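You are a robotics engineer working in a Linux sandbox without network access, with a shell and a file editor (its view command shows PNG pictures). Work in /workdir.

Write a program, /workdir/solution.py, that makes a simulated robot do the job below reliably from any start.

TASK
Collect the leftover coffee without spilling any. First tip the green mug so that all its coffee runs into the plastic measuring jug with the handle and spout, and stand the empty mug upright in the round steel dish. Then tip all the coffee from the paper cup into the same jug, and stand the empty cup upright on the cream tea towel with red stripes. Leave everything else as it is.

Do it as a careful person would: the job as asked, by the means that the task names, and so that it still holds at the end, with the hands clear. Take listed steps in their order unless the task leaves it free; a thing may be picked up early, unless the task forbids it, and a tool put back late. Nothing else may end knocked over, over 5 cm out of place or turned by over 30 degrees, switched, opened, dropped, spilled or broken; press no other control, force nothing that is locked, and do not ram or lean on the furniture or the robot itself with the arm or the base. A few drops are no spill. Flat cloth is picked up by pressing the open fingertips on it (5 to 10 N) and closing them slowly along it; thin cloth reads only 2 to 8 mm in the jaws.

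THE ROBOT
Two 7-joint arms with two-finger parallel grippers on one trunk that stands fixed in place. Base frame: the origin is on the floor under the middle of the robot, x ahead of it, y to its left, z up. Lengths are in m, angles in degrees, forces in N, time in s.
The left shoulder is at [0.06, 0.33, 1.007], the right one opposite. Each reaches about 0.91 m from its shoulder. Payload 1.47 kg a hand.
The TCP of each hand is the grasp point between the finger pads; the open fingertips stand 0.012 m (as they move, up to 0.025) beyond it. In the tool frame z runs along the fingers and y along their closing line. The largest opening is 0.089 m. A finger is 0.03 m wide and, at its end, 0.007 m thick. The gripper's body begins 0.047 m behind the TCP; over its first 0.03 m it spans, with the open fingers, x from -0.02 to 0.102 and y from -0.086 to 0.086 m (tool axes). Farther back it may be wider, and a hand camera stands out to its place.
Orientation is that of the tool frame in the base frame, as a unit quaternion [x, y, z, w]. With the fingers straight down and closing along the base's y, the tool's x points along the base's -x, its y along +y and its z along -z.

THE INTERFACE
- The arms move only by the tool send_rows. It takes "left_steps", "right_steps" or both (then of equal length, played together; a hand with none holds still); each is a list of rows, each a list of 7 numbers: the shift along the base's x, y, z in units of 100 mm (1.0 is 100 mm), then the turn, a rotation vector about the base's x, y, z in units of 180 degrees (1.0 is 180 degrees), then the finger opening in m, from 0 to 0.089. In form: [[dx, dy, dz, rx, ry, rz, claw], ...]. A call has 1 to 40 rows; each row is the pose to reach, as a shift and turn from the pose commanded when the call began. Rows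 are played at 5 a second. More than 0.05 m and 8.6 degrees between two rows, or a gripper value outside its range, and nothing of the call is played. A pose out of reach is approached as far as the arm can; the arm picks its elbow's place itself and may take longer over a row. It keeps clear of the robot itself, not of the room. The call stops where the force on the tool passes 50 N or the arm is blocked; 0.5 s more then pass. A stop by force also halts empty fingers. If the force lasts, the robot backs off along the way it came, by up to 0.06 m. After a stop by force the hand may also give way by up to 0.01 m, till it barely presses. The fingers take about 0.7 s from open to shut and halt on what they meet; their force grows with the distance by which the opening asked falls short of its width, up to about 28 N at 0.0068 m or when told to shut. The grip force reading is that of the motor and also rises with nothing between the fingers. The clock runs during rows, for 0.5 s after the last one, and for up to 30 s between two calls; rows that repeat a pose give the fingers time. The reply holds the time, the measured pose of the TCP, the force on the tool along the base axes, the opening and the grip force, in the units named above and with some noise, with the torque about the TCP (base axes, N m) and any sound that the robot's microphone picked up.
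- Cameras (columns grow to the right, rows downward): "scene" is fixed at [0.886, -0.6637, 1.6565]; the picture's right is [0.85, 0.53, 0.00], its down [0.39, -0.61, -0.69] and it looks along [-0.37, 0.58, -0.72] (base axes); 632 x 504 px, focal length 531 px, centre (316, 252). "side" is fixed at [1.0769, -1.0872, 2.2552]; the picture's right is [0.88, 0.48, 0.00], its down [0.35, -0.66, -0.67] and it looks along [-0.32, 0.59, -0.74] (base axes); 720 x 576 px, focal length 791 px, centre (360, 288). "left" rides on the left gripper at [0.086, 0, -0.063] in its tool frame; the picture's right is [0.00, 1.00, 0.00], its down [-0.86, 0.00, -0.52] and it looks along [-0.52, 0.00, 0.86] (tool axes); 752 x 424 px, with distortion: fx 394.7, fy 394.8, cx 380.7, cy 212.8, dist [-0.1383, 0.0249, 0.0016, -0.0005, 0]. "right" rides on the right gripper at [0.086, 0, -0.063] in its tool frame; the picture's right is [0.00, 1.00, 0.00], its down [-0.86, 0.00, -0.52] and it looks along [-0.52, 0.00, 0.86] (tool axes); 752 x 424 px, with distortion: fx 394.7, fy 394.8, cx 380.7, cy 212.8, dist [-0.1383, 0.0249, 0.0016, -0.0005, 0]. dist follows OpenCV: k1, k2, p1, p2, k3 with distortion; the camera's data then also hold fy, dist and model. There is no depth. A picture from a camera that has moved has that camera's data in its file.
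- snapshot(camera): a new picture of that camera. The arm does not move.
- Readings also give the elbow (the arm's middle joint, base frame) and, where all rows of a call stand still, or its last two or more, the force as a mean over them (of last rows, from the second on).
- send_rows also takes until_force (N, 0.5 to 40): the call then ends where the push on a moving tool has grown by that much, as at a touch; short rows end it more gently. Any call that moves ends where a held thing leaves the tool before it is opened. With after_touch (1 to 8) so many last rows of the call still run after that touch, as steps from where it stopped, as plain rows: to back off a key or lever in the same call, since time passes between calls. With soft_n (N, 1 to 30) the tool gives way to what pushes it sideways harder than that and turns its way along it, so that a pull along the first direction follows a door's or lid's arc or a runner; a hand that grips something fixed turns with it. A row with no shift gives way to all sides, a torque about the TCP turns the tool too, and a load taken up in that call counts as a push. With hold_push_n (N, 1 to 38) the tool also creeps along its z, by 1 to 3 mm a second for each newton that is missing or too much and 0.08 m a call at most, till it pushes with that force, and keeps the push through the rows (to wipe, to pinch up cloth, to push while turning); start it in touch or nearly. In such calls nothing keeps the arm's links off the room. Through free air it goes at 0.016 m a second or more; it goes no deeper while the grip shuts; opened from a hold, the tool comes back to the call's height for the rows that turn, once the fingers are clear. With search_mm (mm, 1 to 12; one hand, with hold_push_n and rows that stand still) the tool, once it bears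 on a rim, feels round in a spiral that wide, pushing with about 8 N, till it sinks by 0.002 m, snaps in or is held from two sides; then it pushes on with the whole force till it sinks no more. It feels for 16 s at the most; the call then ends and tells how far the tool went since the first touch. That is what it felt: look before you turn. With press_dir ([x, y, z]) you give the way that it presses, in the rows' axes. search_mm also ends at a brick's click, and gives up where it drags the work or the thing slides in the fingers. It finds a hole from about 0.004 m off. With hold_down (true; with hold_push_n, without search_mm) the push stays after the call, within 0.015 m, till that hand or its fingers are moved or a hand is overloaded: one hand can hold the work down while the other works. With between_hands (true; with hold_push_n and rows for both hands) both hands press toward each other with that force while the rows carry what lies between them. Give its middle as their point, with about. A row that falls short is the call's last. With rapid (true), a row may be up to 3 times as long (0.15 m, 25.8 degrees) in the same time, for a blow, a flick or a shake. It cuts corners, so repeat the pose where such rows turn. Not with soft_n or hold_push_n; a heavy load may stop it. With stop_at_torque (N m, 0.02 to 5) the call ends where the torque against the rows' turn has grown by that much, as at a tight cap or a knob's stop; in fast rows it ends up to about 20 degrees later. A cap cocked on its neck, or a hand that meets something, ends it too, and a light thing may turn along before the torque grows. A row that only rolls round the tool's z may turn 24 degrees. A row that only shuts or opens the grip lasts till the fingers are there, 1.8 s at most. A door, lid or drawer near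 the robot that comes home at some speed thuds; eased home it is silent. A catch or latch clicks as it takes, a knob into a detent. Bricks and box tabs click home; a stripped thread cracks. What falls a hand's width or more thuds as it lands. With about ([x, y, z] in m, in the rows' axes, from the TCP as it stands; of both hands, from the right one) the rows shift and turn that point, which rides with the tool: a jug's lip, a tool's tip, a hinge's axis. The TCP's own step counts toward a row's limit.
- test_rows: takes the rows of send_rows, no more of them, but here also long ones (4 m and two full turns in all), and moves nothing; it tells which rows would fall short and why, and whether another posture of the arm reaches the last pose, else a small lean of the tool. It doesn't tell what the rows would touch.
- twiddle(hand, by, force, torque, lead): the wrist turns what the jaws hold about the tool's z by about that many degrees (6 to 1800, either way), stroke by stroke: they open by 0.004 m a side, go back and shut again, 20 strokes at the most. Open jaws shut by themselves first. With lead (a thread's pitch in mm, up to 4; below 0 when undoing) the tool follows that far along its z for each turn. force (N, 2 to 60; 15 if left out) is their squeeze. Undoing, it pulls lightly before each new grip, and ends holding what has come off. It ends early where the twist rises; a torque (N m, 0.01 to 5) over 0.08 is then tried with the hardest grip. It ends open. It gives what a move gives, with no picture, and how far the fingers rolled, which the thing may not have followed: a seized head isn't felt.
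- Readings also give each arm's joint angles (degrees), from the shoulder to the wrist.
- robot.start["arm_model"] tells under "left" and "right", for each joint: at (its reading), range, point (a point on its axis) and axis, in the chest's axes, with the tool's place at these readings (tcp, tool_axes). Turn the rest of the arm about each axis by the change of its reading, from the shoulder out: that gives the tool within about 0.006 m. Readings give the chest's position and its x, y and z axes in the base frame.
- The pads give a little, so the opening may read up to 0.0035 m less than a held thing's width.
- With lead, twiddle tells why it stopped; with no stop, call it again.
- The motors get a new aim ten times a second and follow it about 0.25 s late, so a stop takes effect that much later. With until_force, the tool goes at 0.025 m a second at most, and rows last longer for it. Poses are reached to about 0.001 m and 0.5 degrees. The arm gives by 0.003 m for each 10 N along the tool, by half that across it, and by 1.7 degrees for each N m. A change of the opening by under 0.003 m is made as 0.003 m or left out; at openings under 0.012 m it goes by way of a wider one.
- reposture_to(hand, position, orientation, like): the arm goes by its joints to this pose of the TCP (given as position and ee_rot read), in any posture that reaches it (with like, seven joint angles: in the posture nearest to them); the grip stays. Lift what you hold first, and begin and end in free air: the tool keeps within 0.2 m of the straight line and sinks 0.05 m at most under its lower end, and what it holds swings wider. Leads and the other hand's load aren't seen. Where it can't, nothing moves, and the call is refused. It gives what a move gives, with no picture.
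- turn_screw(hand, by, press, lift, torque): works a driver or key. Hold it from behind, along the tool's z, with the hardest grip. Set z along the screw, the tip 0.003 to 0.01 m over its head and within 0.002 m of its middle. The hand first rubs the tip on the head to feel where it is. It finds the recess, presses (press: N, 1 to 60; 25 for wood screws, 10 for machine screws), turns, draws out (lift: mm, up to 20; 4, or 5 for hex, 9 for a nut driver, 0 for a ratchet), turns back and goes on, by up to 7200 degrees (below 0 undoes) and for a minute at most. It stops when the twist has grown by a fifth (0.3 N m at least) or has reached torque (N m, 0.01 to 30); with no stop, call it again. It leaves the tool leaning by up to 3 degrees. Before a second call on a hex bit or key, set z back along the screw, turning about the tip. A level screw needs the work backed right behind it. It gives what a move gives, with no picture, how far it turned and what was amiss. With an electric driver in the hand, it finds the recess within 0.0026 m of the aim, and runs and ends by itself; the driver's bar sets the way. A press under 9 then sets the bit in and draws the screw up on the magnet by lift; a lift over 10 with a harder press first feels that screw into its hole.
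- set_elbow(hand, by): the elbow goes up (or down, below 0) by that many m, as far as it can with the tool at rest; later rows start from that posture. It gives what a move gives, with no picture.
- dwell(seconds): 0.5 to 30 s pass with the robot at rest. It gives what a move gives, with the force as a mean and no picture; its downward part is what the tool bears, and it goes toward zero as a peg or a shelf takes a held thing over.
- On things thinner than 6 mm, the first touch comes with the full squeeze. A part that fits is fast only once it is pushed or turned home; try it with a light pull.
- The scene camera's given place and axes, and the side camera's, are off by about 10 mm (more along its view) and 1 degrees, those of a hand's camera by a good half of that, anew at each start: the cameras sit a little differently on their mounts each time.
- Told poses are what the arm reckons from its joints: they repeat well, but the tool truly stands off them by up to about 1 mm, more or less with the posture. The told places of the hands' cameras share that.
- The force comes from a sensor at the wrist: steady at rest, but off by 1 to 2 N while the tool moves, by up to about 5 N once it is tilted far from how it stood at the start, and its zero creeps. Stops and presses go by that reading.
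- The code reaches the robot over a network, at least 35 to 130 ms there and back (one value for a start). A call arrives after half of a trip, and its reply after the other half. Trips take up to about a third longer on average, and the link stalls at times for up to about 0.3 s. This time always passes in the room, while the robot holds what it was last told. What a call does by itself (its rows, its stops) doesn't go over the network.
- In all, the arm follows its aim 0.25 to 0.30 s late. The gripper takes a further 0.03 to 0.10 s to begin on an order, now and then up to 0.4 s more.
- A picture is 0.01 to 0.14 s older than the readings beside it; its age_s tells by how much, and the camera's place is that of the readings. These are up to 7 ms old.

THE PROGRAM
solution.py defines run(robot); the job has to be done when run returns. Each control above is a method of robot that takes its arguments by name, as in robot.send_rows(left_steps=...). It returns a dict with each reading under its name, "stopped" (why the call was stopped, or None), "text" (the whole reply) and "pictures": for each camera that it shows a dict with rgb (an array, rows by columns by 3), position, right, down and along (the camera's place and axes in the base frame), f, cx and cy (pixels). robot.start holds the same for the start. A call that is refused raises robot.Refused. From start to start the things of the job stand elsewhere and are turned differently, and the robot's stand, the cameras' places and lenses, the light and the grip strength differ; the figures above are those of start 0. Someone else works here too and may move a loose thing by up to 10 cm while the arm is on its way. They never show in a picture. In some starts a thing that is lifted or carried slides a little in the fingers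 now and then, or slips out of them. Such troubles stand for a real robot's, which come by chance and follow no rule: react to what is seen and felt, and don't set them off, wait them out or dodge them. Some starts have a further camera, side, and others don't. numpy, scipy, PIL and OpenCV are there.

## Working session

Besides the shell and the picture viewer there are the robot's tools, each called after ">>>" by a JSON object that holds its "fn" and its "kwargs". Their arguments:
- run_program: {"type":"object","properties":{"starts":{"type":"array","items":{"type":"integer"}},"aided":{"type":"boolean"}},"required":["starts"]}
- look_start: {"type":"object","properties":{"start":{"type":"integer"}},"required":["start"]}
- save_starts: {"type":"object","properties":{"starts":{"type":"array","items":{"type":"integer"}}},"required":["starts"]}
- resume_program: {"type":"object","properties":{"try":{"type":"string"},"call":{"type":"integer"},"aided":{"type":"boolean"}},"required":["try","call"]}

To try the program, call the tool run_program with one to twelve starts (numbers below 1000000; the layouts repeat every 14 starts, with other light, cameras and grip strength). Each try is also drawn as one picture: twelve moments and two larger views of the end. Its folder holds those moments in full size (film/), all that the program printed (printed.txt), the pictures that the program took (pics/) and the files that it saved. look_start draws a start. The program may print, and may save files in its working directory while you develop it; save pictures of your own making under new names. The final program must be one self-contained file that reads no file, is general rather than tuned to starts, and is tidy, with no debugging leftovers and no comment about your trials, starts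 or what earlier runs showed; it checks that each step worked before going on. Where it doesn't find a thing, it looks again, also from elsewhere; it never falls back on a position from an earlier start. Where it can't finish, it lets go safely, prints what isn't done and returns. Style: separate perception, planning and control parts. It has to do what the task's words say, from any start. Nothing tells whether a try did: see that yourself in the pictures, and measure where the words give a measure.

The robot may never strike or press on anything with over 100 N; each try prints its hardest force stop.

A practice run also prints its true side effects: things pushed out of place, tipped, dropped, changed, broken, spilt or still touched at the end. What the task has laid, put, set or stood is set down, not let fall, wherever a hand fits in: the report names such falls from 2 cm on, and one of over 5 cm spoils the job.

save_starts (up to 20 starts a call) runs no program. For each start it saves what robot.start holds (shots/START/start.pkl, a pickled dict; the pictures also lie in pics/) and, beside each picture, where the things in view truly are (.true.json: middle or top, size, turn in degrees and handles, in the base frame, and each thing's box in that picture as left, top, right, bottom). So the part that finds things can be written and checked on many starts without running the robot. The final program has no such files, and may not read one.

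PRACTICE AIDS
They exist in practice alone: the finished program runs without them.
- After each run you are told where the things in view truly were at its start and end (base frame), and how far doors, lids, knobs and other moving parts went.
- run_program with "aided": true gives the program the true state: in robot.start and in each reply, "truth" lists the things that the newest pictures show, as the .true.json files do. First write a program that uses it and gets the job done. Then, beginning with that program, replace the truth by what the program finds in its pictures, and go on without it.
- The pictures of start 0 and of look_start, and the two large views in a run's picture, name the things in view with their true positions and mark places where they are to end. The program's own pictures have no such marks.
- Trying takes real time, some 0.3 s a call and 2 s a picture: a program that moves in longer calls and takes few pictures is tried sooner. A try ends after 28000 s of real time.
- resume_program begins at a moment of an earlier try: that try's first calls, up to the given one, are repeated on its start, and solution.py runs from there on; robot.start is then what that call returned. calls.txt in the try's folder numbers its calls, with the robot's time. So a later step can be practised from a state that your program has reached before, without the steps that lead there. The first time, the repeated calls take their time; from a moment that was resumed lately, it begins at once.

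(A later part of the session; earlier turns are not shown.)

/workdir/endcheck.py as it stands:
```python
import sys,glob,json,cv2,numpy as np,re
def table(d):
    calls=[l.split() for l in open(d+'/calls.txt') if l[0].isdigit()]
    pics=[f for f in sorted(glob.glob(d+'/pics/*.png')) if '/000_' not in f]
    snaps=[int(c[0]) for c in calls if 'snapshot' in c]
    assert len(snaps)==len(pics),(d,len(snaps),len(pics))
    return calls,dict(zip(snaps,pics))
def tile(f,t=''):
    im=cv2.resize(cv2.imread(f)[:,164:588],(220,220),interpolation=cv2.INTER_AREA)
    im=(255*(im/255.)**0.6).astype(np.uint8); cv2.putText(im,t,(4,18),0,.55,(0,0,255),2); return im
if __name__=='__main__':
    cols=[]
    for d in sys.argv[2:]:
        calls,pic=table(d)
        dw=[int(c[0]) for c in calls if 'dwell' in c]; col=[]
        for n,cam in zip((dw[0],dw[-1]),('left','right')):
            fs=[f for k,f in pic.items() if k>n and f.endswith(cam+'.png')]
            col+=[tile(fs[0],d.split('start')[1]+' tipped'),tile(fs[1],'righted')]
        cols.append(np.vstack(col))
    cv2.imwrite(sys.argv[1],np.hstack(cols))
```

```bash
cd /workdir && sed -n 1000,1497p solution.py
```

```text
        load = Load(thing.shape, GRIPS[thing.shape].hold(), 0.0)
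        options = self.grasps(thing)
        if full:
            options = self.pours(options, load)
        return self.set_downs(options, load, *self.destination(thing.shape)).choice[0]

    def choose_pour(self, load, tool):
        """The direction to pour in, and where the lip lies on the vessel."""
        options = self.pours(self.holding(load, tool), load)
        return self.set_downs(options, load, *self.destination(load.shape)).choice[0]

    def choose_set_down(self, load, tool, spots, support):
        """The direction in which the hand points, and the spot."""
        return self.set_downs(self.holding(load, tool), load, spots, support).choice[0]

    def choose_views(self, target, yaw, pitch, distance):
        """Tool poses and postures, best first, that show the target from about the given direction."""
        wishes = np.array([(a * DEG, b * DEG, c) for a in (-40, -20, 0, 20, 40) for b in (0, 15) for c in (0, 0.07)])
        cameras = np.array([upright(target, yaw + a) @ frame(np.zeros(3), pitched(pitch + b) @ turn(UP * np.pi / 2))
                            @ frame([0, 0, -distance - c]) for a, b, c in wishes])
        tools = cameras @ np.linalg.inv(CAMERA_IN_TOOL)
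        which, joints = self.kinematics.postures(tools)
        if not len(which):
            return []
        tools = tools[which]
        cost = (self.swing_cost(joints) + self.follow(joints, tools[:, None])[1] + np.abs(wishes[which]) @ [3, 3, 8]
                + IMPOSSIBLE * (tools[:, 2, 3] < self.world.table + FREE_HEIGHT + 0.01))
        return [(tools[k], joints[k]) for k in np.argsort(cost) if cost[k] < IMPOSSIBLE]


# ======================================================================================
# Control
# ======================================================================================

OPEN = 0.089
ROW_TIME = 0.2
ROWS_PER_CALL = 40


class Slipped(Trouble):
    """The fingers seem to have lost their vessel."""


class Arm:
    """Moves one arm and keeps its latest readings."""

    def __init__(self, robot, side):
        self.robot, self.side = robot, side
        self.kinematics = Kinematics(robot.start, side)
        self.opening, self.load = OPEN, None
        self.read(robot.start)

    def read(self, reply):
        """Take the readings from a reply; returns why the call was stopped, if it was."""
        def reading(name):
            return np.asarray(reply[f"{self.side}_{name}"], float)
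        self.tool = frame(reading("position"), Rotation.from_quat(reading("ee_rot")).as_matrix())
        self.joints, self.width = np.radians(reading("joint angles")), reading("width")
        return reply.get("stopped")

    def spheres(self):
        return self.kinematics.spheres(self.joints[None])[0]

    def play(self, tools, **options):
        """Go through tool poses, one a row; returns whether the arm was stopped on the way."""
        for first in range(0, len(tools), ROWS_PER_CALL):
            part = tools[first:first + ROWS_PER_CALL]
            rows = np.c_[(place_of(part) - place_of(self.tool)) / 0.1, turn_between(self.tool, part) / np.pi,
                         np.full(len(part), self.opening)]
            stopped = self.read(self.robot.send_rows(**{f"{self.side}_steps": rows.tolist()}, **options))
            if self.load and "left the tool" in (stopped or ""):
                raise Slipped(f"the {self.load.shape.name} slipped in the fingers")
            if stopped:
                return True
        return False

    def follow(self, tools):
        """Go through tool poses in free air."""
        self.play(tools)
        self.check_arrival(tools[-1])

    def way_to(self, goal):
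        """The distance and the angle from the tool to a pose."""
        return np.array([length(place_of(goal) - place_of(self.tool)), length(turn_between(self.tool, goal))])

    def is_at(self, goal, distance, angle):
        return all(self.way_to(goal) < [distance, angle])

    def check_arrival(self, goal):
        if not self.is_at(goal, 0.008, 4 * DEG):
            raise Trouble(f"the {self.side} arm did not get where it was sent")

    def rows_to(self, goal, speed, spin=25 * DEG):
        """How many rows it takes to the goal at these mean speeds."""
        distance, angle = self.way_to(goal)
        return int(max(distance / speed, angle / spin) / ROW_TIME) + 2

    def move(self, goal, speed=0.08):
        if not self.is_at(goal, 0.002, 1.5 * DEG):
            self.follow(glide(self.tool, goal, eased(self.rows_to(goal, speed))))

    def feel(self, goal, speed, force):
        """Go straight toward the goal till something pushes back; returns whether something did."""
        return self.play(glide(self.tool, goal, even(self.rows_to(goal, speed))), until_force=force)

    def swing(self, goal, joints):
        """Go to the goal by the joints, ending in about the given posture; returns whether there was a way."""
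        try:
            self.read(self.robot.reposture_to(
                hand=self.side, position=place_of(goal).tolist(),
                orientation=Rotation.from_matrix(goal[:3, :3]).as_quat().tolist(), like=np.degrees(joints).tolist()))
        except self.robot.Refused:
            return False
        self.check_arrival(goal)
        return True

    def set_fingers(self, opening):
        self.opening = float(opening)
        self.play(np.repeat(self.tool[None], 5, 0))

    def release(self):
        self.load = None
        self.set_fingers(OPEN)

    def rest(self, seconds):
        self.read(self.robot.dwell(seconds=seconds))


# ======================================================================================
# The job
# ======================================================================================

ATTEMPTS = 5
VESSELS = (MUG, JUG, CUP, DISH)
LOOK_TILTS = (30 * DEG, 55 * DEG)       # at these the jug and the hold are checked again
EMPTY_TILT = 100 * DEG                  # beyond this a vessel's wall slopes down to its lip
POUR_SPEED = 10 * DEG
RETURN_SPEED = 18 * DEG


def has_moved(before, after):
    return length(after.rim - before.rim) > SAME_PLACE or abs(wrap(after.yaw - before.yaw)) > 25 * DEG


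class Job:
    """The steps of the task. Each looks before it acts, and plans anew when things have been moved."""

    def __init__(self, robot):
        self.robot = robot
        self.arms = [Arm(robot, side) for side in SIDES]
        self.eyes = Eyes(robot)
        self.world, self.views = None, []
        self.origins = {}
        self.emptied, self.placed = set(), set()

    def other(self, arm):
        return self.arms[arm is self.arms[0]]

    def carrier(self):
        """The arm that holds a vessel, if one does."""
        return next((arm for arm in self.arms if arm.load), None)

    def planner(self, arm):
        return Planner(arm.kinematics, arm.joints, self.world, self.other(arm).spheres())

    def free_height(self):
        return self.world.table + FREE_HEIGHT

    # ---- looking

    def aim_camera(self, arm, target, yaw, pitch, distance):
        """Point a free hand's camera at the target; returns whether that was possible.

        The yaw counts toward the bench's middle, from that hand's side.
        """
        yaw *= -np.sign(arm.kinematics.shoulder[1])
        return any(arm.swing(*view) for view in self.planner(arm).choose_views(target, yaw, pitch, distance)[:3])

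    def other_views(self, targets):
        """Take pictures of the targets from ever new places, with the hands that are empty."""
        for yaw, pitch in ((70, 45), (20, 65), (110, 60), (45, 30)):
            for target in targets:
                for arm in sorted(self.arms, key=lambda arm: length(arm.kinematics.shoulder - target)):
                    if not arm.load and self.aim_camera(arm, target, yaw * DEG, pitch * DEG, 0.5):
                        self.views = self.eyes.look(self.arms)
                        yield self.views
                        break

    def across_bench(self):
        return [at_height([0.55, y, 0], self.world.table) for y in (0.0, 0.35, -0.35)]

    def survey(self):
        """Look at the bench from several sides, correct the cameras' poses and find everything."""
        first = self.eyes.first_look(self.arms)
        self.world = World(calibrate(first, min(arm.tool[2, 3] for arm in self.arms) - 0.4, 0.25))
        learn_wood(first, self.world.table)
        views = self.eyes.first_look(self.arms)
        for yaw, pitch, outward in ((50 * DEG, 65 * DEG, 1.0), (90 * DEG, 40 * DEG, 0.0)):
            for arm in self.arms:
                ahead = at_height(arm.kinematics.shoulder * [1, outward, 1] + [0.42, 0, 0], self.world.table)
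                self.aim_camera(arm, ahead, yaw, pitch, 0.55)
            views += self.eyes.look(self.arms)
        self.world.table = calibrate(views, self.world.table, 0.06)
        self.update(views, VESSELS)
        self.find(*(shape for shape in VESSELS if shape not in self.world.things))
        self.find_towel(views)
        self.world.clutter = map_clutter(views, self.world)

    def update(self, views, shapes, anywhere=False):
        """Bring the standing vessels up to date with the pictures; returns the shapes that they show."""
        seen = set()
        for shape in shapes:
            thing = locate(shape, views, self.world, anywhere)
            if thing:
                self.world.things[shape] = thing
                seen.add(shape)
        return seen

    def look(self):
        """Take pictures, and note how the load lies and where things stand; returns the shapes seen standing."""
        self.views = self.eyes.look(self.arms)
        if self.carrier():
            self.check_hold(self.carrier())
        return self.update(self.views, list(self.world.things))

    def own_view(self, arm):
        return next(view for view in self.views if view.camera.name == arm.side)

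    def check_hold(self, arm):
        floor_view = self.own_view(arm) if arm.load.shape in self.emptied else None
        load = locate_in_hand(arm.load, arm.tool, arm.width, self.views, self.world, floor_view)
        if not load and arm.width < arm.opening + 0.004:
            raise Slipped(f"the {arm.load.shape.name} is not seen in the fingers")
        arm.load = load or arm.load
        if opening_for(arm.load) < arm.opening - 0.003:     # a tapered vessel has slid to where it is slimmer
            arm.set_fingers(opening_for(arm.load))

    def confirm(self, *needed):
        """Look without moving; returns whether the needed vessels are seen and nothing has been moved."""
        before = dict(self.world.things)
        seen = self.look()
        return seen >= set(needed) and not any(has_moved(before[shape], self.world.things[shape]) for shape in seen)

    def find(self, *needed):
        """Look till the needed vessels are seen, from elsewhere if need be. Empty hands must be in free air."""
        seen = self.look()
        missing = [shape for shape in needed if shape not in seen]
        if not missing:
            return
        known = [self.world.things[shape].rim for shape in missing if shape in self.world.things]
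        for views in self.other_views(known or self.across_bench()):
            missing = [shape for shape in missing
                       if not self.update(views, [shape]) and not self.update(views, [shape], anywhere=True)]
            if not missing:
                return
        raise Trouble(f"cannot see the {' and the '.join(shape.name for shape in missing)} standing")

    def find_towel(self, views):
        more_views = self.other_views([target + [0.2, 0, 0] for target in self.across_bench()])
        while not (towel := locate_towel(views, self.world)):
            more = next(more_views, None)
            if not more:
                raise Trouble("cannot see the tea towel")
            views = views + more
        self.world.towel = towel

    # ---- picking up

    def withdraw(self, arm, distance):
        """Take the open hand back from a vessel and up into free air."""
        arm.move(backed_off(arm.tool, distance), 0.04)
        arm.move(raised_to(arm.tool, max(self.free_height(), arm.tool[2, 3])))

    def choose_approach(self, shape):
        """The nearest arm that can deal with the vessel, with its approach; the other one is set to watch the jug."""
        thing = self.world.things[shape]
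        way = np.array([thing.rim, self.world.things[DISH].rim if shape is MUG else place_of(self.world.towel.pose)])
        for arm in sorted(self.arms, key=lambda arm: length(way - arm.kinematics.shoulder).sum()):
            self.aim_camera(self.other(arm), self.world.things[JUG].rim, 90 * DEG, 35 * DEG, 0.45)
            try:
                return arm, *self.planner(arm).choose_grasp(thing, shape not in self.emptied)
            except Trouble as trouble:
                print(f"With the {arm.side} arm: {trouble}.")
        raise Trouble(f"neither arm can deal with the {shape.name}")

    def pick_up(self, shape):
        """Take hold of the vessel, looking before each part of the approach; returns the arm that has it."""
        grip = GRIPS[shape]
        for _ in range(ATTEMPTS):
            arm, yaw, posture = self.choose_approach(shape)

            def grasp(distance):
                return backed_off(upright(self.world.things[shape].rim, yaw) @ grip.hold(), distance)

            if not arm.swing(raised_to(grasp(grip.standoff), self.free_height()), posture):
                self.aim_camera(arm, self.world.things[shape].rim, 0, 65 * DEG, 0.45)       # begin from elsewhere
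            elif self.confirm(shape) and not arm.feel(grasp(grip.standoff), 0.025, 5) and self.confirm(shape):
                if not arm.feel(grasp(0), 0.025, 4) and self.confirm(shape) and self.close_on(arm, shape, yaw):
                    return arm
                self.withdraw(arm, grip.standoff)
            self.withdraw(arm, 0)
            self.find(shape)
        raise Trouble(f"could not get hold of the {shape.name}")

    def close_on(self, arm, shape, yaw):
        """Close the fingers on the vessel, if it stands between them, and raise it."""
        thing = self.world.things[shape]
        hold = np.linalg.inv(upright(thing.rim, yaw)) @ arm.tool
        if length(place_of(hold) - place_of(GRIPS[shape].hold())) > 0.008:
            return False
        hold[1, 3] = 0          # the fingers centre it
        load = Load(shape, hold, thing.yaw - yaw)
        arm.set_fingers(opening_for(load))
        arm.load = load
        self.origins.setdefault(shape, at_height(thing.rim, self.world.table))
        del self.world.things[shape]
        arm.move(frame(0.012 * UP) @ arm.tool, 0.015)
        self.look()
        self.raise_load(arm)
        return True

    def raise_load(self, arm):
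        """Bring the vessel upright to the height at which it is carried."""
        arm.move(self.planner(arm).raised(arm.load, arm.tool) @ arm.load.hold, 0.06)

    def carry(self, arm, goal):
        """Carry the upright vessel to a pose at that height."""
        self.raise_load(arm)
        rows = min(arm.rows_to(goal @ arm.load.hold, 0.07, 15 * DEG), ROWS_PER_CALL)
        path = carry_path(arm.load.pose(arm.tool), goal, arm.kinematics.shoulder, eased(rows))
        arm.follow(path @ arm.load.hold)

    # ---- pouring

    def pour(self, arm):
        """Carry the vessel over the jug and empty it there."""
        shape = arm.load.shape
        for _ in range(ATTEMPTS):
            self.find(JUG)
            direction, slant = self.planner(arm).choose_pour(arm.load, arm.tool)
            self.carry(arm, pour_path(arm.load, self.world.things[JUG], direction, slant, np.zeros(1))[0])
            if self.tip_out(arm, direction, slant):
                self.emptied.add(shape)
                return
        raise Trouble(f"could not empty the {shape.name}")

    def tip_out(self, arm, direction, slant):
        """Tip the vessel while the jug is seen under its lip, and right it again; returns whether it ran dry."""
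        def tip(start, end, speed):
            tilts = np.linspace(start, end, int(abs(end - start) / speed / ROW_TIME) + 2)
            path = pour_path(arm.load, jug, direction, slant, tilts) @ arm.load.hold
            arm.move(path[0], 0.04)
            arm.follow(path[1:])

        def has_run_dry():
            arm.rest(2.5)
            self.look()
            return (arm.load.pose(arm.tool)[2, 2] < np.cos(EMPTY_TILT)
                    and not is_running(arm.load, arm.tool, slant, self.own_view(arm)))

        jug, tilt, dry = self.world.things[JUG], 0.0, False
        for next_tilt in (*LOOK_TILTS, FULL_TILT, FULL_TILT, FULL_TILT):
            if JUG not in self.look() or length(self.world.things[JUG].rim - jug.rim) > SAME_PLACE:
                break
            jug = self.world.things[JUG]
            tip(tilt, next_tilt, POUR_SPEED)
            tilt = next_tilt
            dry = tilt == FULL_TILT and has_run_dry()
            if dry:
                break
        tip(tilt, 0.0, RETURN_SPEED)
        return dry

    # ---- putting down

    def put_down(self, arm, destination):
        """Stand the vessel on one of the spots that destination() names, and let go of it."""
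        shape, support = arm.load.shape, destination()[1]
        for _ in range(ATTEMPTS):
            self.find(*support)
            yaw, chosen = self.planner(arm).choose_set_down(arm.load, arm.tool, *destination())

            def goal(height=0.0):
                spot = min((spot for spot, _ in destination()[0]), key=lambda spot: length(spot - chosen))
                return standing(arm.load, spot + height * UP, yaw)

            self.carry(arm, raised_to(goal(), self.planner(arm).carry_height(shape)))
            if not self.confirm(*support):
                continue
            arm.move(goal(0.045) @ arm.load.hold, 0.06)
            if self.confirm(*support) and self.touch_down(arm, goal):
                self.stand_clear(arm)
                return
            self.raise_load(arm)
        raise Trouble(f"could not stand the {shape.name} down")

    def touch_down(self, arm, goal):
        """Lower the vessel till it stands; returns whether it does so at about the expected height.

        A touch that comes a little early counts only when it is felt again at the same height.
        """
        soft = GRIPS[arm.load.shape].soft
        arm.move(goal(0.03) @ arm.load.hold, 0.04)
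        for _ in range(3):
            height = arm.tool[2, 3]
            touched = arm.feel(goal(-0.003 if soft else -0.008) @ arm.load.hold, 0.01, 2.5)
            again = touched and arm.tool[2, 3] > height - 0.002
            self.look()
            if (soft or touched) and arm.load.pose(arm.tool)[2, 3] < goal(0.014 if again else 0.006)[2, 3]:
                return True
        return False

    def stand_clear(self, arm):
        """Open the hand and take it away; the vessel is expected to stand below where it was held."""
        load, pose = arm.load, arm.load.pose(arm.tool)
        foot = pose[:3, 3] - load.shape.height * pose[:3, 2]
        self.world.things[load.shape] = Thing(load.shape, self.world.stand(load.shape, foot[None, :2])[0],
                                              bearing(pose[:3, 0]) + load.handle, LEAST_FIT)
        arm.release()
        self.withdraw(arm, GRIPS[load.shape].standoff)

    def recover(self, arm):
        """After a slip: go on with the vessel if it is still seen in the fingers, else let it stand."""
        arm.rest(1.0)
        self.views = self.eyes.look(self.arms)
        try:
            self.check_hold(arm)
            arm.move(frame(CARRY_GAP * UP) @ arm.tool, 0.04)
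            self.raise_load(arm)
        except Slipped:
            self.stand_clear(arm)

    # ---- the whole

    def is_placed(self, shape):
        """Look whether the vessel stands upright where it belongs."""
        if shape is MUG:
            self.find(MUG, DISH)
            return length((self.world.things[MUG].rim - self.world.things[DISH].rim)[:2]) < DISH.rim - MUG.foot
        self.find(CUP)
        self.find_towel(self.views)
        return self.world.towel.inset(self.world.things[CUP].rim) > CUP.foot

    def clear_away(self, shape):
        """Empty the vessel into the jug and stand it where it belongs."""
        for _ in range(ATTEMPTS):
            try:
                arm = self.carrier() or self.pick_up(shape)
                if shape not in self.emptied:
                    self.pour(arm)
                if shape is CUP:
                    self.find_towel(self.views)
                self.put_down(arm, lambda: self.planner(arm).destination(shape))
            except Slipped as trouble:
                print(f"Trying again: {trouble}.")
                self.recover(self.carrier())
            if not self.carrier() and self.is_placed(shape) and shape in self.emptied:
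                self.placed.add(shape)
                return
        raise Trouble(f"the {shape.name} does not stay where it belongs")

    def carry_out(self):
        self.survey()
        self.clear_away(MUG)
        self.clear_away(CUP)
        self.placed.remove(MUG)
        if self.is_placed(MUG):
            self.placed.add(MUG)
        else:
            self.clear_away(MUG)

    def let_go(self):
        """Stand a vessel that is still held back on the bench, and take the hands up."""
        for arm in self.arms:
            try:
                if arm.load:
                    origin = self.origins[arm.load.shape]
                    self.put_down(arm, lambda: self.planner(arm).spare_spots(origin))
                elif self.world:
                    self.withdraw(arm, 0)
            except (Trouble, self.robot.Refused) as trouble:
                print(f"The {arm.side} hand stays where it is: {trouble}.")

    def left_undone(self):
        return ([f"empty the {shape.name} into the jug" for shape in (MUG, CUP) if shape not in self.emptied]
                + [f"stand the {shape.name} {place}" for shape, place in ((MUG, "in the dish"), (CUP, "on the towel"))
                   if shape not in self.placed])


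def run(robot):
    job = Job(robot)
    try:
        job.carry_out()
    except (Trouble, robot.Refused) as trouble:
        print(f"Stopped: {trouble}.")
        job.let_go()
    undone = job.left_undone()
    print(f"Not done: {'; '.join(undone)}." if undone else "Done.")
```

```bash
cd /workdir && python3 endcheck.py v/e15.png runs/015* && python3 endcheck.py v/e16.png $(ls -d runs/016* | grep -v 70008) && ls -la v/e15.png v/e16.png
```

```text
-rw-r--r-- 1 agent agent 2127778 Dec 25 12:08 v/e15.png
-rw-r--r-- 1 agent agent 1814458 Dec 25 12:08 v/e16.png
```

View /workdir/v/e15.png

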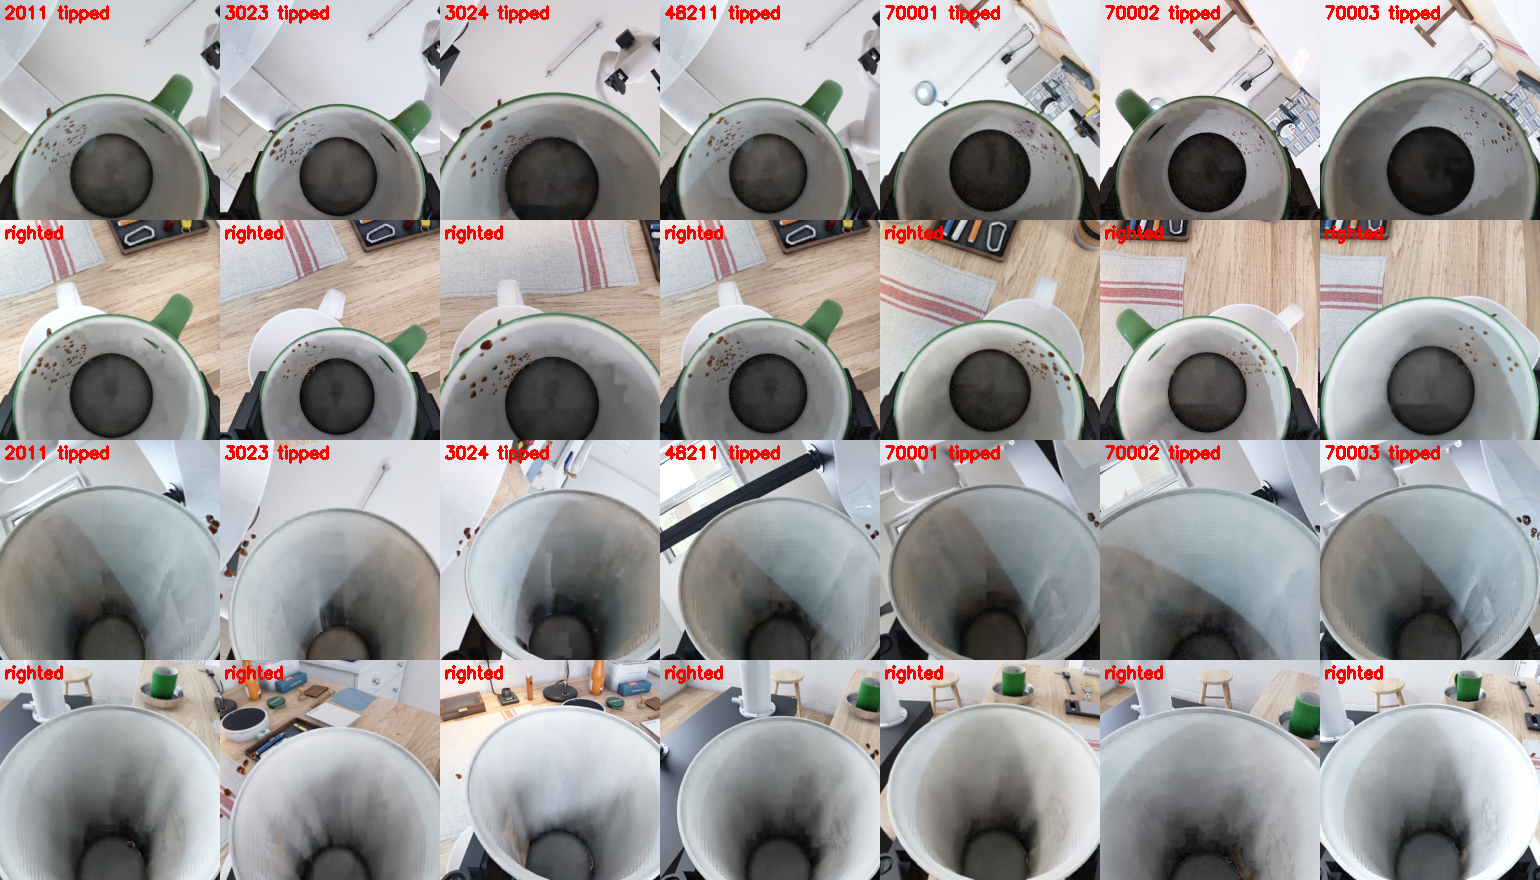

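View /workdir/v/e16.png

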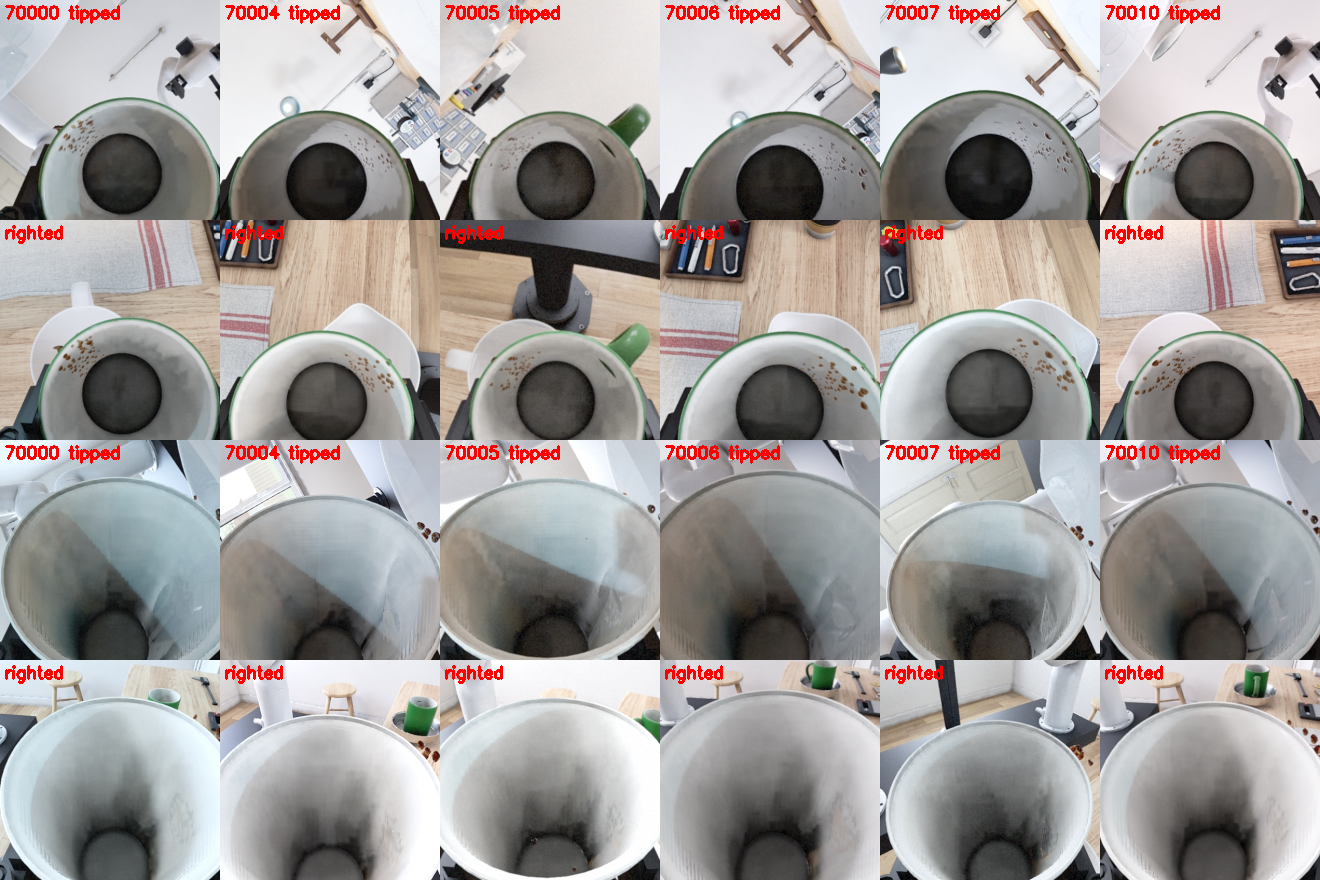

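>>> {"fn": "run_program", "kwargs": {"starts": [70009,70011,70012,70013,81234,81235,81236]}}

```text
start 70009: the program ran to its end; ended at 259 s after 175 calls; force stops 0; side effects: none; picture: runs/020_start70009/film.png
truly, at the start (base frame, m): mug middle [0.382, 0.148, 0.807], turned -13.0 degrees; measuring jug middle [0.416, -0.152, 0.832], turned -9.0 degrees; parts dish top [0.414, 0.441, 0.774], turned 23.0 degrees; paper cup middle [0.507, -0.505, 0.816], turned 164.0 degrees; striped linen tea towel middle [0.791, 0.05, 0.761], its own corners [[0.581, 0.355, 0.761], [0.584, -0.245, 0.761], [1.006, -0.249, 0.761], [1.004, 0.351, 0.762]], 100% lying open
truly, at the end (base frame, m): mug middle [0.42, 0.453, 0.821], turned 68.0 degrees; measuring jug middle [0.416, -0.152, 0.832], turned -9.0 degrees; parts dish top [0.414, 0.441, 0.774], turned 23.0 degrees; paper cup middle [0.776, -0.011, 0.817], turned -173.0 degrees; striped linen tea towel middle [0.791, 0.05, 0.761], its own corners [[0.581, 0.355, 0.761], [0.584, -0.245, 0.761], [1.006, -0.249, 0.761], [1.004, 0.351, 0.762]], 100% lying open; blue slider pen middle [0.716, -0.35, 0.769], turned -87.0 degrees; white slider pen middle [0.69, -0.346, 0.769], turned -92.0 degrees; turntable key middle [0.766, -0.368, 0.777], slid to -0.0 (shut 0.0, open 0.002); orange slider pen middle [0.663, -0.352, 0.769], turned -86.0 degrees; turntable platter middle [0.848, -0.368, 0.792], turned to -0.0 degrees (shut 0.0, open 360.0); steel carabiner middle [0.619, -0.329, 0.767], turned -82.0 degrees; carabiner gate middle [0.606, -0.33, 0.767], turned to -0.0 degrees (shut 0.0, open 32.0); display turntable middle [0.837, -0.368, 0.774], turned -90.0 degrees; torch button middle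 [1.031, -0.265, 0.827], slid to -0.0 (shut 0.0, open 0.002); capsule cap middle [0.62, -0.397, 0.802], turned -90.0 degrees; felt tray middle [0.665, -0.382, 0.768], turned -90.0 degrees
truly, parts that move: tare key slides from 0 (shut) to 2 (open) mm: -0 at the start, -0 to -0 on the way, -0 at the end; scale power key slides from 0 (shut) to 2 (open) mm: -0 at the start, -0 to -0 on the way, -0 at the end; gauge zero key slides from 0 (shut) to 2 (open) mm: -0 at the start, -0 to -0 on the way, -0 at the end; gauge power key slides from 0 (shut) to 2 (open) mm: -0 at the start, -0 to -0 on the way, -0 at the end; contact arm turns from 0 (shut) to 78 (open) degrees: -0 at the start, -0 to -0 on the way, -0 at the end; lifting lever turns from 0 (shut) to 38 (open) degrees: -0 at the start, -0 to -0 on the way, -0 at the end; fob light button slides from 0 (shut) to 2 (open) mm: -0 at the start, -0 to -0 on the way, -0 at the end; carabiner gate turns from 0 (shut) to 32 (open) degrees: -0 at the start, -0 to -0 on the way, -0 at the end
Done.

start 70011: the program ran to its end; ended at 265 s after 180 calls; force stops 0; side effects: none; picture: runs/020_start70011/film.png
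truly, at the start (base frame, m): mug middle [0.448, 0.191, 0.807], turned -46.0 degrees; measuring jug middle [0.353, -0.1, 0.832], turned 1.0 degrees; parts dish top [0.416, 0.463, 0.774], turned -109.0 degrees; paper cup middle [0.431, -0.509, 0.816], turned 49.0 degrees; striped linen tea towel middle [0.741, 0.05, 0.761], its own corners [[0.531, 0.355, 0.761], [0.534, -0.245, 0.761], [0.956, -0.249, 0.761], [0.954, 0.351, 0.762]], 100% lying open
truly, at the end (base frame, m): mug middle [0.423, 0.459, 0.821], turned -49.0 degrees; measuring jug middle [0.353, -0.1, 0.832], turned 1.0 degrees; parts dish top [0.416, 0.463, 0.774], turned -109.0 degrees; paper cup middle [0.732, 0.054, 0.817], turned 88.0 degrees; striped linen tea towel middle [0.741, 0.05, 0.761], its own corners [[0.531, 0.355, 0.761], [0.534, -0.245, 0.761], [0.956, -0.249, 0.761], [0.954, 0.351, 0.762]], 100% lying open; show case lid middle [1.027, -0.02, 0.79], turned to -0.0 degrees (shut 0.0, open 100.0); show case middle [1.028, -0.02, 0.773], turned -90.0 degrees; torch button middle [0.981, -0.265, 0.827], slid to -0.0 (shut 0.0, open 0.002); steel parts dish middle [0.416, 0.463, 0.781], turned -109.0 degrees; orange pocket torch middle [0.992, -0.262, 0.806], turned -75.0 degrees; blue slider pen middle [0.666, -0.35, 0.769], turned -87.0 degrees; white slider pen middle [0.64, -0.346, 0.769], turned -92.0 degrees; turntable platter middle [0.798, -0.368, 0.792], turned to -0.0 degrees (shut 0.0, open 360.0); charging dock middle [1.022, -0.185, 0.78], turned -90.0 degrees; turntable key middle [0.716, -0.368, 0.777], slid to -0.0 (shut 0.0, open 0.002); orange slider pen middle [0.613, -0.352, 0.769], turned -86.0 degrees
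truly, parts that move: scale power key slides from 0 (shut) to 2 (open) mm: -0 at the start, -0 to -0 on the way, -0 at the end; tare key slides from 0 (shut) to 2 (open) mm: -0 at the start, -0 to -0 on the way, -0 at the end; gauge zero key slides from 0 (shut) to 2 (open) mm: -0 at the start, -0 to -0 on the way, -0 at the end; gauge power key slides from 0 (shut) to 2 (open) mm: -0 at the start, -0 to -0 on the way, -0 at the end; contact arm turns from 0 (shut) to 78 (open) degrees: -0 at the start, -0 to -0 on the way, -0 at the end; lifting lever turns from 0 (shut) to 38 (open) degrees: -0 at the start, -0 to -0 on the way, -0 at the end; gauge plunger slides from 0 (shut) to 30 (open) mm: -0 at the start, -0 to -0 on the way, -0 at the end; fob light button slides from 0 (shut) to 2 (open) mm: -0 at the start, -0 to -0 on the way, -0 at the end
Done.

start 70012: the program ran to its end; ended at 259 s after 174 calls; force stops 0; side effects: none; picture: runs/020_start70012/film.png
truly, at the start (base frame, m): mug middle [0.489, 0.128, 0.807], turned -156.0 degrees; measuring jug middle [0.48, -0.035, 0.832], turned -90.0 degrees; parts dish top [0.474, 0.476, 0.774], turned 85.0 degrees; paper cup middle [0.366, -0.436, 0.816], turned -103.0 degrees; striped linen tea towel middle [0.791, 0.1, 0.761], its own corners [[0.581, 0.405, 0.761], [0.584, -0.195, 0.761], [1.007, -0.198, 0.761], [1.003, 0.401, 0.762]], 100% lying open
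truly, at the end (base frame, m): mug middle [0.477, 0.464, 0.821], turned -81.0 degrees; measuring jug middle [0.48, -0.035, 0.832], turned -90.0 degrees; parts dish top [0.474, 0.476, 0.774], turned 85.0 degrees; paper cup middle [0.659, 0.169, 0.817], turned 27.0 degrees; striped linen tea towel middle [0.791, 0.1, 0.761], its own corners [[0.581, 0.405, 0.761], [0.584, -0.195, 0.761], [1.007, -0.198, 0.761], [1.004, 0.401, 0.762]], 100% lying open; steel parts dish middle [0.474, 0.476, 0.781], turned 85.0 degrees; tare key middle [0.626, 0.466, 0.777], slid to -0.0 (shut 0.0, open 0.002); scale power key middle [0.63, 0.534, 0.777], slid to -0.0 (shut 0.0, open 0.002); pocket scale middle [0.672, 0.498, 0.769], turned -93.0 degrees; lifting lever middle [0.86, 0.418, 0.851], turned to -0.0 degrees (shut 0.0, open 38.0); gauge zero key middle [0.847, 0.475, 0.908], slid to -0.0 (shut 0.0, open 0.002); gauge power key middle [0.847, 0.495, 0.908], slid to -0.0 (shut 0.0, open 0.002)
truly, parts that move: tare key slides from 0 (shut) to 2 (open) mm: -0 at the start, -0 to -0 on the way, -0 at the end; scale power key slides from 0 (shut) to 2 (open) mm: -0 at the start, -0 to -0 on the way, -0 at the end; gauge zero key slides from 0 (shut) to 2 (open) mm: -0 at the start, -0 to -0 on the way, -0 at the end; gauge power key slides from 0 (shut) to 2 (open) mm: -0 at the start, -0 to -0 on the way, -0 at the end; lifting lever turns from 0 (shut) to 38 (open) degrees: -0 at the start, -0 to -0 on the way, -0 at the end; fob light button slides from 0 (shut) to 2 (open) mm: -0 at the start, -0 to -0 on the way, -0 at the end; carabiner gate turns from 0 (shut) to 32 (open) degrees: -0 at the start, -0 to -0 on the way, -0 at the end; orange pen thumb slider slides from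 0 (shut) to 8 (open) mm: 0 at the start, 0 to 0 on the way, 0 at the end
Done.

start 70013: the program ran to its end; ended at 270 s after 174 calls; force stops 0; side effects: none; picture: runs/020_start70013/film.png
truly, at the start (base frame, m): mug middle [0.441, 0.272, 0.807], turned -6.0 degrees; measuring jug middle [0.466, -0.121, 0.832], turned -45.0 degrees; parts dish top [0.51, 0.559, 0.774], turned -96.0 degrees; paper cup middle [0.42, -0.481, 0.816], turned 34.0 degrees; striped linen tea towel middle [0.841, 0.05, 0.761], its own corners [[0.631, 0.355, 0.761], [0.634, -0.245, 0.761], [1.056, -0.249, 0.761], [1.054, 0.351, 0.762]], 100% lying open
truly, at the end (base frame, m): mug middle [0.52, 0.566, 0.821], turned 39.0 degrees; measuring jug middle [0.466, -0.121, 0.832], turned -45.0 degrees; paper cup middle [0.825, 0.051, 0.817], turned 158.0 degrees; striped linen tea towel middle [0.841, 0.05, 0.761], its own corners [[0.631, 0.355, 0.761], [0.634, -0.245, 0.761], [1.056, -0.249, 0.761], [1.054, 0.351, 0.762]], 100% lying open; lifting lever middle [0.91, 0.368, 0.851], turned to -0.0 degrees (shut 0.0, open 38.0)
truly, parts that move: tare key slides from 0 (shut) to 2 (open) mm: -0 at the start, -0 to -0 on the way, -0 at the end; scale power key slides from 0 (shut) to 2 (open) mm: -0 at the start, -0 to -0 on the way, -0 at the end; gauge zero key slides from 0 (shut) to 2 (open) mm: -0 at the start, -0 to -0 on the way, -0 at the end; gauge power key slides from 0 (shut) to 2 (open) mm: -0 at the start, -0 to -0 on the way, -0 at the end; fob light button slides from 0 (shut) to 2 (open) mm: -0 at the start, -0 to -0 on the way, -0 at the end; carabiner gate turns from 0 (shut) to 32 (open) degrees: -0 at the start, -0 to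 -0 on the way, -0 at the end; orange pen thumb slider slides from 0 (shut) to 8 (open) mm: 0 at the start, 0 to 0 on the way, 0 at the end; white pen thumb slider slides from 0 (shut) to 8 (open) mm: 0 at the start, 0 to 0 on the way, 0 at the end
Done.

start 81234: the program ran to its end; ended at 250 s after 182 calls; force stops 0; side effects: none; picture: runs/020_start81234/film.png
truly, at the start (base frame, m): mug middle [0.537, 0.269, 0.807], turned 121.0 degrees; measuring jug middle [0.511, -0.112, 0.832], turned 130.0 degrees; parts dish top [0.527, 0.542, 0.774], turned 1.0 degrees; paper cup middle [0.497, -0.428, 0.816], turned -92.0 degrees; striped linen tea towel middle [0.841, 0.05, 0.761], its own corners [[0.631, 0.355, 0.761], [0.634, -0.245, 0.761], [1.056, -0.249, 0.761], [1.054, 0.351, 0.762]], 100% lying open
truly, at the end (base frame, m): mug middle [0.52, 0.544, 0.821], turned 161.0 degrees; measuring jug middle [0.511, -0.112, 0.832], turned 130.0 degrees; parts dish top [0.527, 0.542, 0.774], turned 1.0 degrees; paper cup middle [0.708, -0.013, 0.817], turned -68.0 degrees; striped linen tea towel middle [0.841, 0.05, 0.761], its own corners [[0.631, 0.355, 0.761], [0.634, -0.245, 0.761], [1.056, -0.249, 0.761], [1.054, 0.351, 0.762]], 100% lying open; steel carabiner middle [0.669, -0.329, 0.767], turned -82.0 degrees; carabiner gate middle [0.656, -0.33, 0.767], turned to -0.0 degrees (shut 0.0, open 32.0); white slider pen middle [0.74, -0.346, 0.769], turned -92.0 degrees; orange slider pen middle [0.713, -0.352, 0.769], turned -86.0 degrees; blue slider pen middle [0.766, -0.35, 0.769], turned -87.0 degrees; capsule cap middle [0.67, -0.397, 0.802], turned -90.0 degrees; turntable key middle [0.816, -0.368, 0.777],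 slid to -0.0 (shut 0.0, open 0.002); felt tray middle [0.715, -0.382, 0.768], turned -90.0 degrees; pill capsule middle [0.67, -0.397, 0.782], turned -90.0 degrees; turntable platter middle [0.898, -0.368, 0.792], turned to -0.0 degrees (shut 0.0, open 360.0); tare key middle [0.676, 0.416, 0.777], slid to -0.0 (shut 0.0, open 0.002)
truly, parts that move: tare key slides from 0 (shut) to 2 (open) mm: -0 at the start, -0 to -0 on the way, -0 at the end; scale power key slides from 0 (shut) to 2 (open) mm: -0 at the start, -0 to -0 on the way, -0 at the end; gauge zero key slides from 0 (shut) to 2 (open) mm: -0 at the start, -0 to -0 on the way, -0 at the end; gauge power key slides from 0 (shut) to 2 (open) mm: -0 at the start, -0 to -0 on the way, -0 at the end; fob light button slides from 0 (shut) to 2 (open) mm: -0 at the start, -0 to -0 on the way, -0 at the end; carabiner gate turns from 0 (shut) to 32 (open) degrees: -0 at the start, -0 to -0 on the way, -0 at the end; orange pen thumb slider slides from 0 (shut) to 8 (open) mm: 0 at the start, 0 to 0 on the way, 0 at the end; white pen thumb slider slides from 0 (shut) to 8 (open) mm: 0 at the start, 0 to 0 on the way, 0 at the end
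Trying again: the paper cup is not seen in the fingers.
Done.

start 81235: the program ran to its end; ended at 247 s after 177 calls; force stops 0; side effects: none; picture: runs/020_start81235/film.png
truly, at the start (base frame, m): mug middle [0.383, 0.119, 0.807], turned 99.0 degrees; measuring jug middle [0.442, -0.144, 0.832], turned 3.0 degrees; parts dish top [0.429, 0.527, 0.774], turned 138.0 degrees; paper cup middle [0.497, -0.454, 0.816], turned 148.0 degrees; striped linen tea towel middle [0.791, 0.05, 0.761], its own corners [[0.581, 0.355, 0.761], [0.584, -0.245, 0.761], [1.006, -0.249, 0.761], [1.004, 0.351, 0.762]], 100% lying open
truly, at the end (base frame, m): mug middle [0.422, 0.538, 0.821], turned 131.0 degrees; measuring jug middle [0.442, -0.144, 0.832], turned 3.0 degrees; parts dish top [0.429, 0.527, 0.774], turned 138.0 degrees; paper cup middle [0.713, 0.053, 0.817], turned -164.0 degrees; striped linen tea towel middle [0.791, 0.05, 0.761], its own corners [[0.581, 0.355, 0.761], [0.584, -0.245, 0.761], [1.006, -0.249, 0.761], [1.004, 0.351, 0.762]], 100% lying open; white slider pen middle [0.69, -0.346, 0.769], turned -92.0 degrees; blue slider pen middle [0.716, -0.35, 0.769], turned -87.0 degrees; steel carabiner middle [0.619, -0.329, 0.767], turned -82.0 degrees; carabiner gate middle [0.606, -0.33, 0.767], turned to -0.0 degrees (shut 0.0, open 32.0); white pen thumb slider middle [0.69, -0.356, 0.776], slid to 0.0 (shut 0.0, open 0.008); orange slider pen middle [0.663, -0.352, 0.769], turned -86.0 degrees; blue pen thumb slider middle [0.716, -0.36, 0.776], slid to 0.0 (shut 0.0, open 0.008); orange pen thumb slider middle [0.664, -0.362, 0.776], slid to 0.0 (shut 0.0, open 0.008); turntable key middle [0.766, -0.368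, 0.777], slid to -0.0 (shut 0.0, open 0.002); turntable platter middle [0.848, -0.368, 0.792], turned to -0.0 degrees (shut 0.0, open 360.0); show case lid middle [1.077, -0.02, 0.79], turned to -0.0 degrees (shut 0.0, open 100.0)
truly, parts that move: tare key slides from 0 (shut) to 2 (open) mm: -0 at the start, -0 to -0 on the way, -0 at the end; scale power key slides from 0 (shut) to 2 (open) mm: -0 at the start, -0 to -0 on the way, -0 at the end; gauge zero key slides from 0 (shut) to 2 (open) mm: -0 at the start, -0 to -0 on the way, -0 at the end; gauge power key slides from 0 (shut) to 2 (open) mm: -0 at the start, -0 to -0 on the way, -0 at the end; contact arm turns from 0 (shut) to 78 (open) degrees: -0 at the start, -0 to -0 on the way, -0 at the end; lifting lever turns from 0 (shut) to 38 (open) degrees: -0 at the start, -0 to -0 on the way, -0 at the end; fob light button slides from 0 (shut) to 2 (open) mm: -0 at the start, -0 to -0 on the way, -0 at the end; carabiner gate turns from 0 (shut) to 32 (open) degrees: -0 at the start, -0 to -0 on the way, -0 at the end
Done.

start 81236: the program ran to its end; ended at 264 s after 180 calls; force stops 0; side effects: none; picture: runs/020_start81236/film.png
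truly, at the start (base frame, m): mug middle [0.492, 0.195, 0.807], turned -128.0 degrees; measuring jug middle [0.446, -0.056, 0.832], turned -124.0 degrees; parts dish top [0.512, 0.465, 0.774], turned 26.0 degrees; paper cup middle [0.425, -0.356, 0.816], turned -28.0 degrees; striped linen tea towel middle [0.841, 0.05, 0.761], its own corners [[0.631, 0.355, 0.761], [0.634, -0.245, 0.761], [1.056, -0.249, 0.761], [1.054, 0.351, 0.762]], 100% lying open
truly, at the end (base frame, m): mug middle [0.515, 0.453, 0.821], turned -95.0 degrees; measuring jug middle [0.446, -0.056, 0.832], turned -124.0 degrees; parts dish top [0.512, 0.465, 0.774], turned 26.0 degrees; paper cup middle [0.824, 0.056, 0.817], turned -70.0 degrees; striped linen tea towel middle [0.841, 0.05, 0.761], its own corners [[0.631, 0.355, 0.761], [0.634, -0.245, 0.761], [1.056, -0.249, 0.761], [1.054, 0.351, 0.762]], 100% lying open; steel parts dish middle [0.512, 0.465, 0.781], turned 26.0 degrees; tare key middle [0.676, 0.416, 0.777], slid to -0.0 (shut 0.0, open 0.002); white slider pen middle [0.74, -0.346, 0.769], turned -92.0 degrees; blue slider pen middle [0.766, -0.35, 0.769], turned -87.0 degrees; steel carabiner middle [0.669, -0.329, 0.767], turned -82.0 degrees; white pen thumb slider middle [0.74, -0.356, 0.776], slid to 0.0 (shut 0.0, open 0.008); show case lid middle [1.127, -0.02, 0.79], turned to -0.0 degrees (shut 0.0, open 100.0); orange slider pen middle [0.713, -0.352, 0.769], turned -86.0 degrees; blue pen thumb slider middle [0.766, -0.36, 0.776], slid to 0.0 (shut 0.0, open 0.008); carabiner gate middle [0.656, -0.33, 0.767], turned to -0.0 degrees (shut 0.0, open 32.0); orange pen thumb slider middle [0.714, -0.362, 0.776], slid to 0.0 (shut 0.0, open 0.008)
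truly, parts that move: tare key slides from 0 (shut) to 2 (open) mm: -0 at the start, -0 to -0 on the way, -0 at the end; scale power key slides from 0 (shut) to 2 (open) mm: -0 at the start, -0 to -0 on the way, -0 at the end; gauge zero key slides from 0 (shut) to 2 (open) mm: -0 at the start, -0 to -0 on the way, -0 at the end; gauge power key slides from 0 (shut) to 2 (open) mm: -0 at the start, -0 to -0 on the way, -0 at the end; fob light button slides from 0 (shut) to 2 (open) mm: -0 at the start, -0 to -0 on the way, -0 at the end; carabiner gate turns from 0 (shut) to 32 (open) degrees: -0 at the start, -0 to -0 on the way, -0 at the end; orange pen thumb slider slides from 0 (shut) to 8 (open) mm: 0 at the start, 0 to 0 on the way, 0 at the end; white pen thumb slider slides from 0 (shut) to 8 (open) mm: 0 at the start, 0 to 0 on the way, 0 at the end
Trying again: the paper cup slipped in the fingers.
Done.
```

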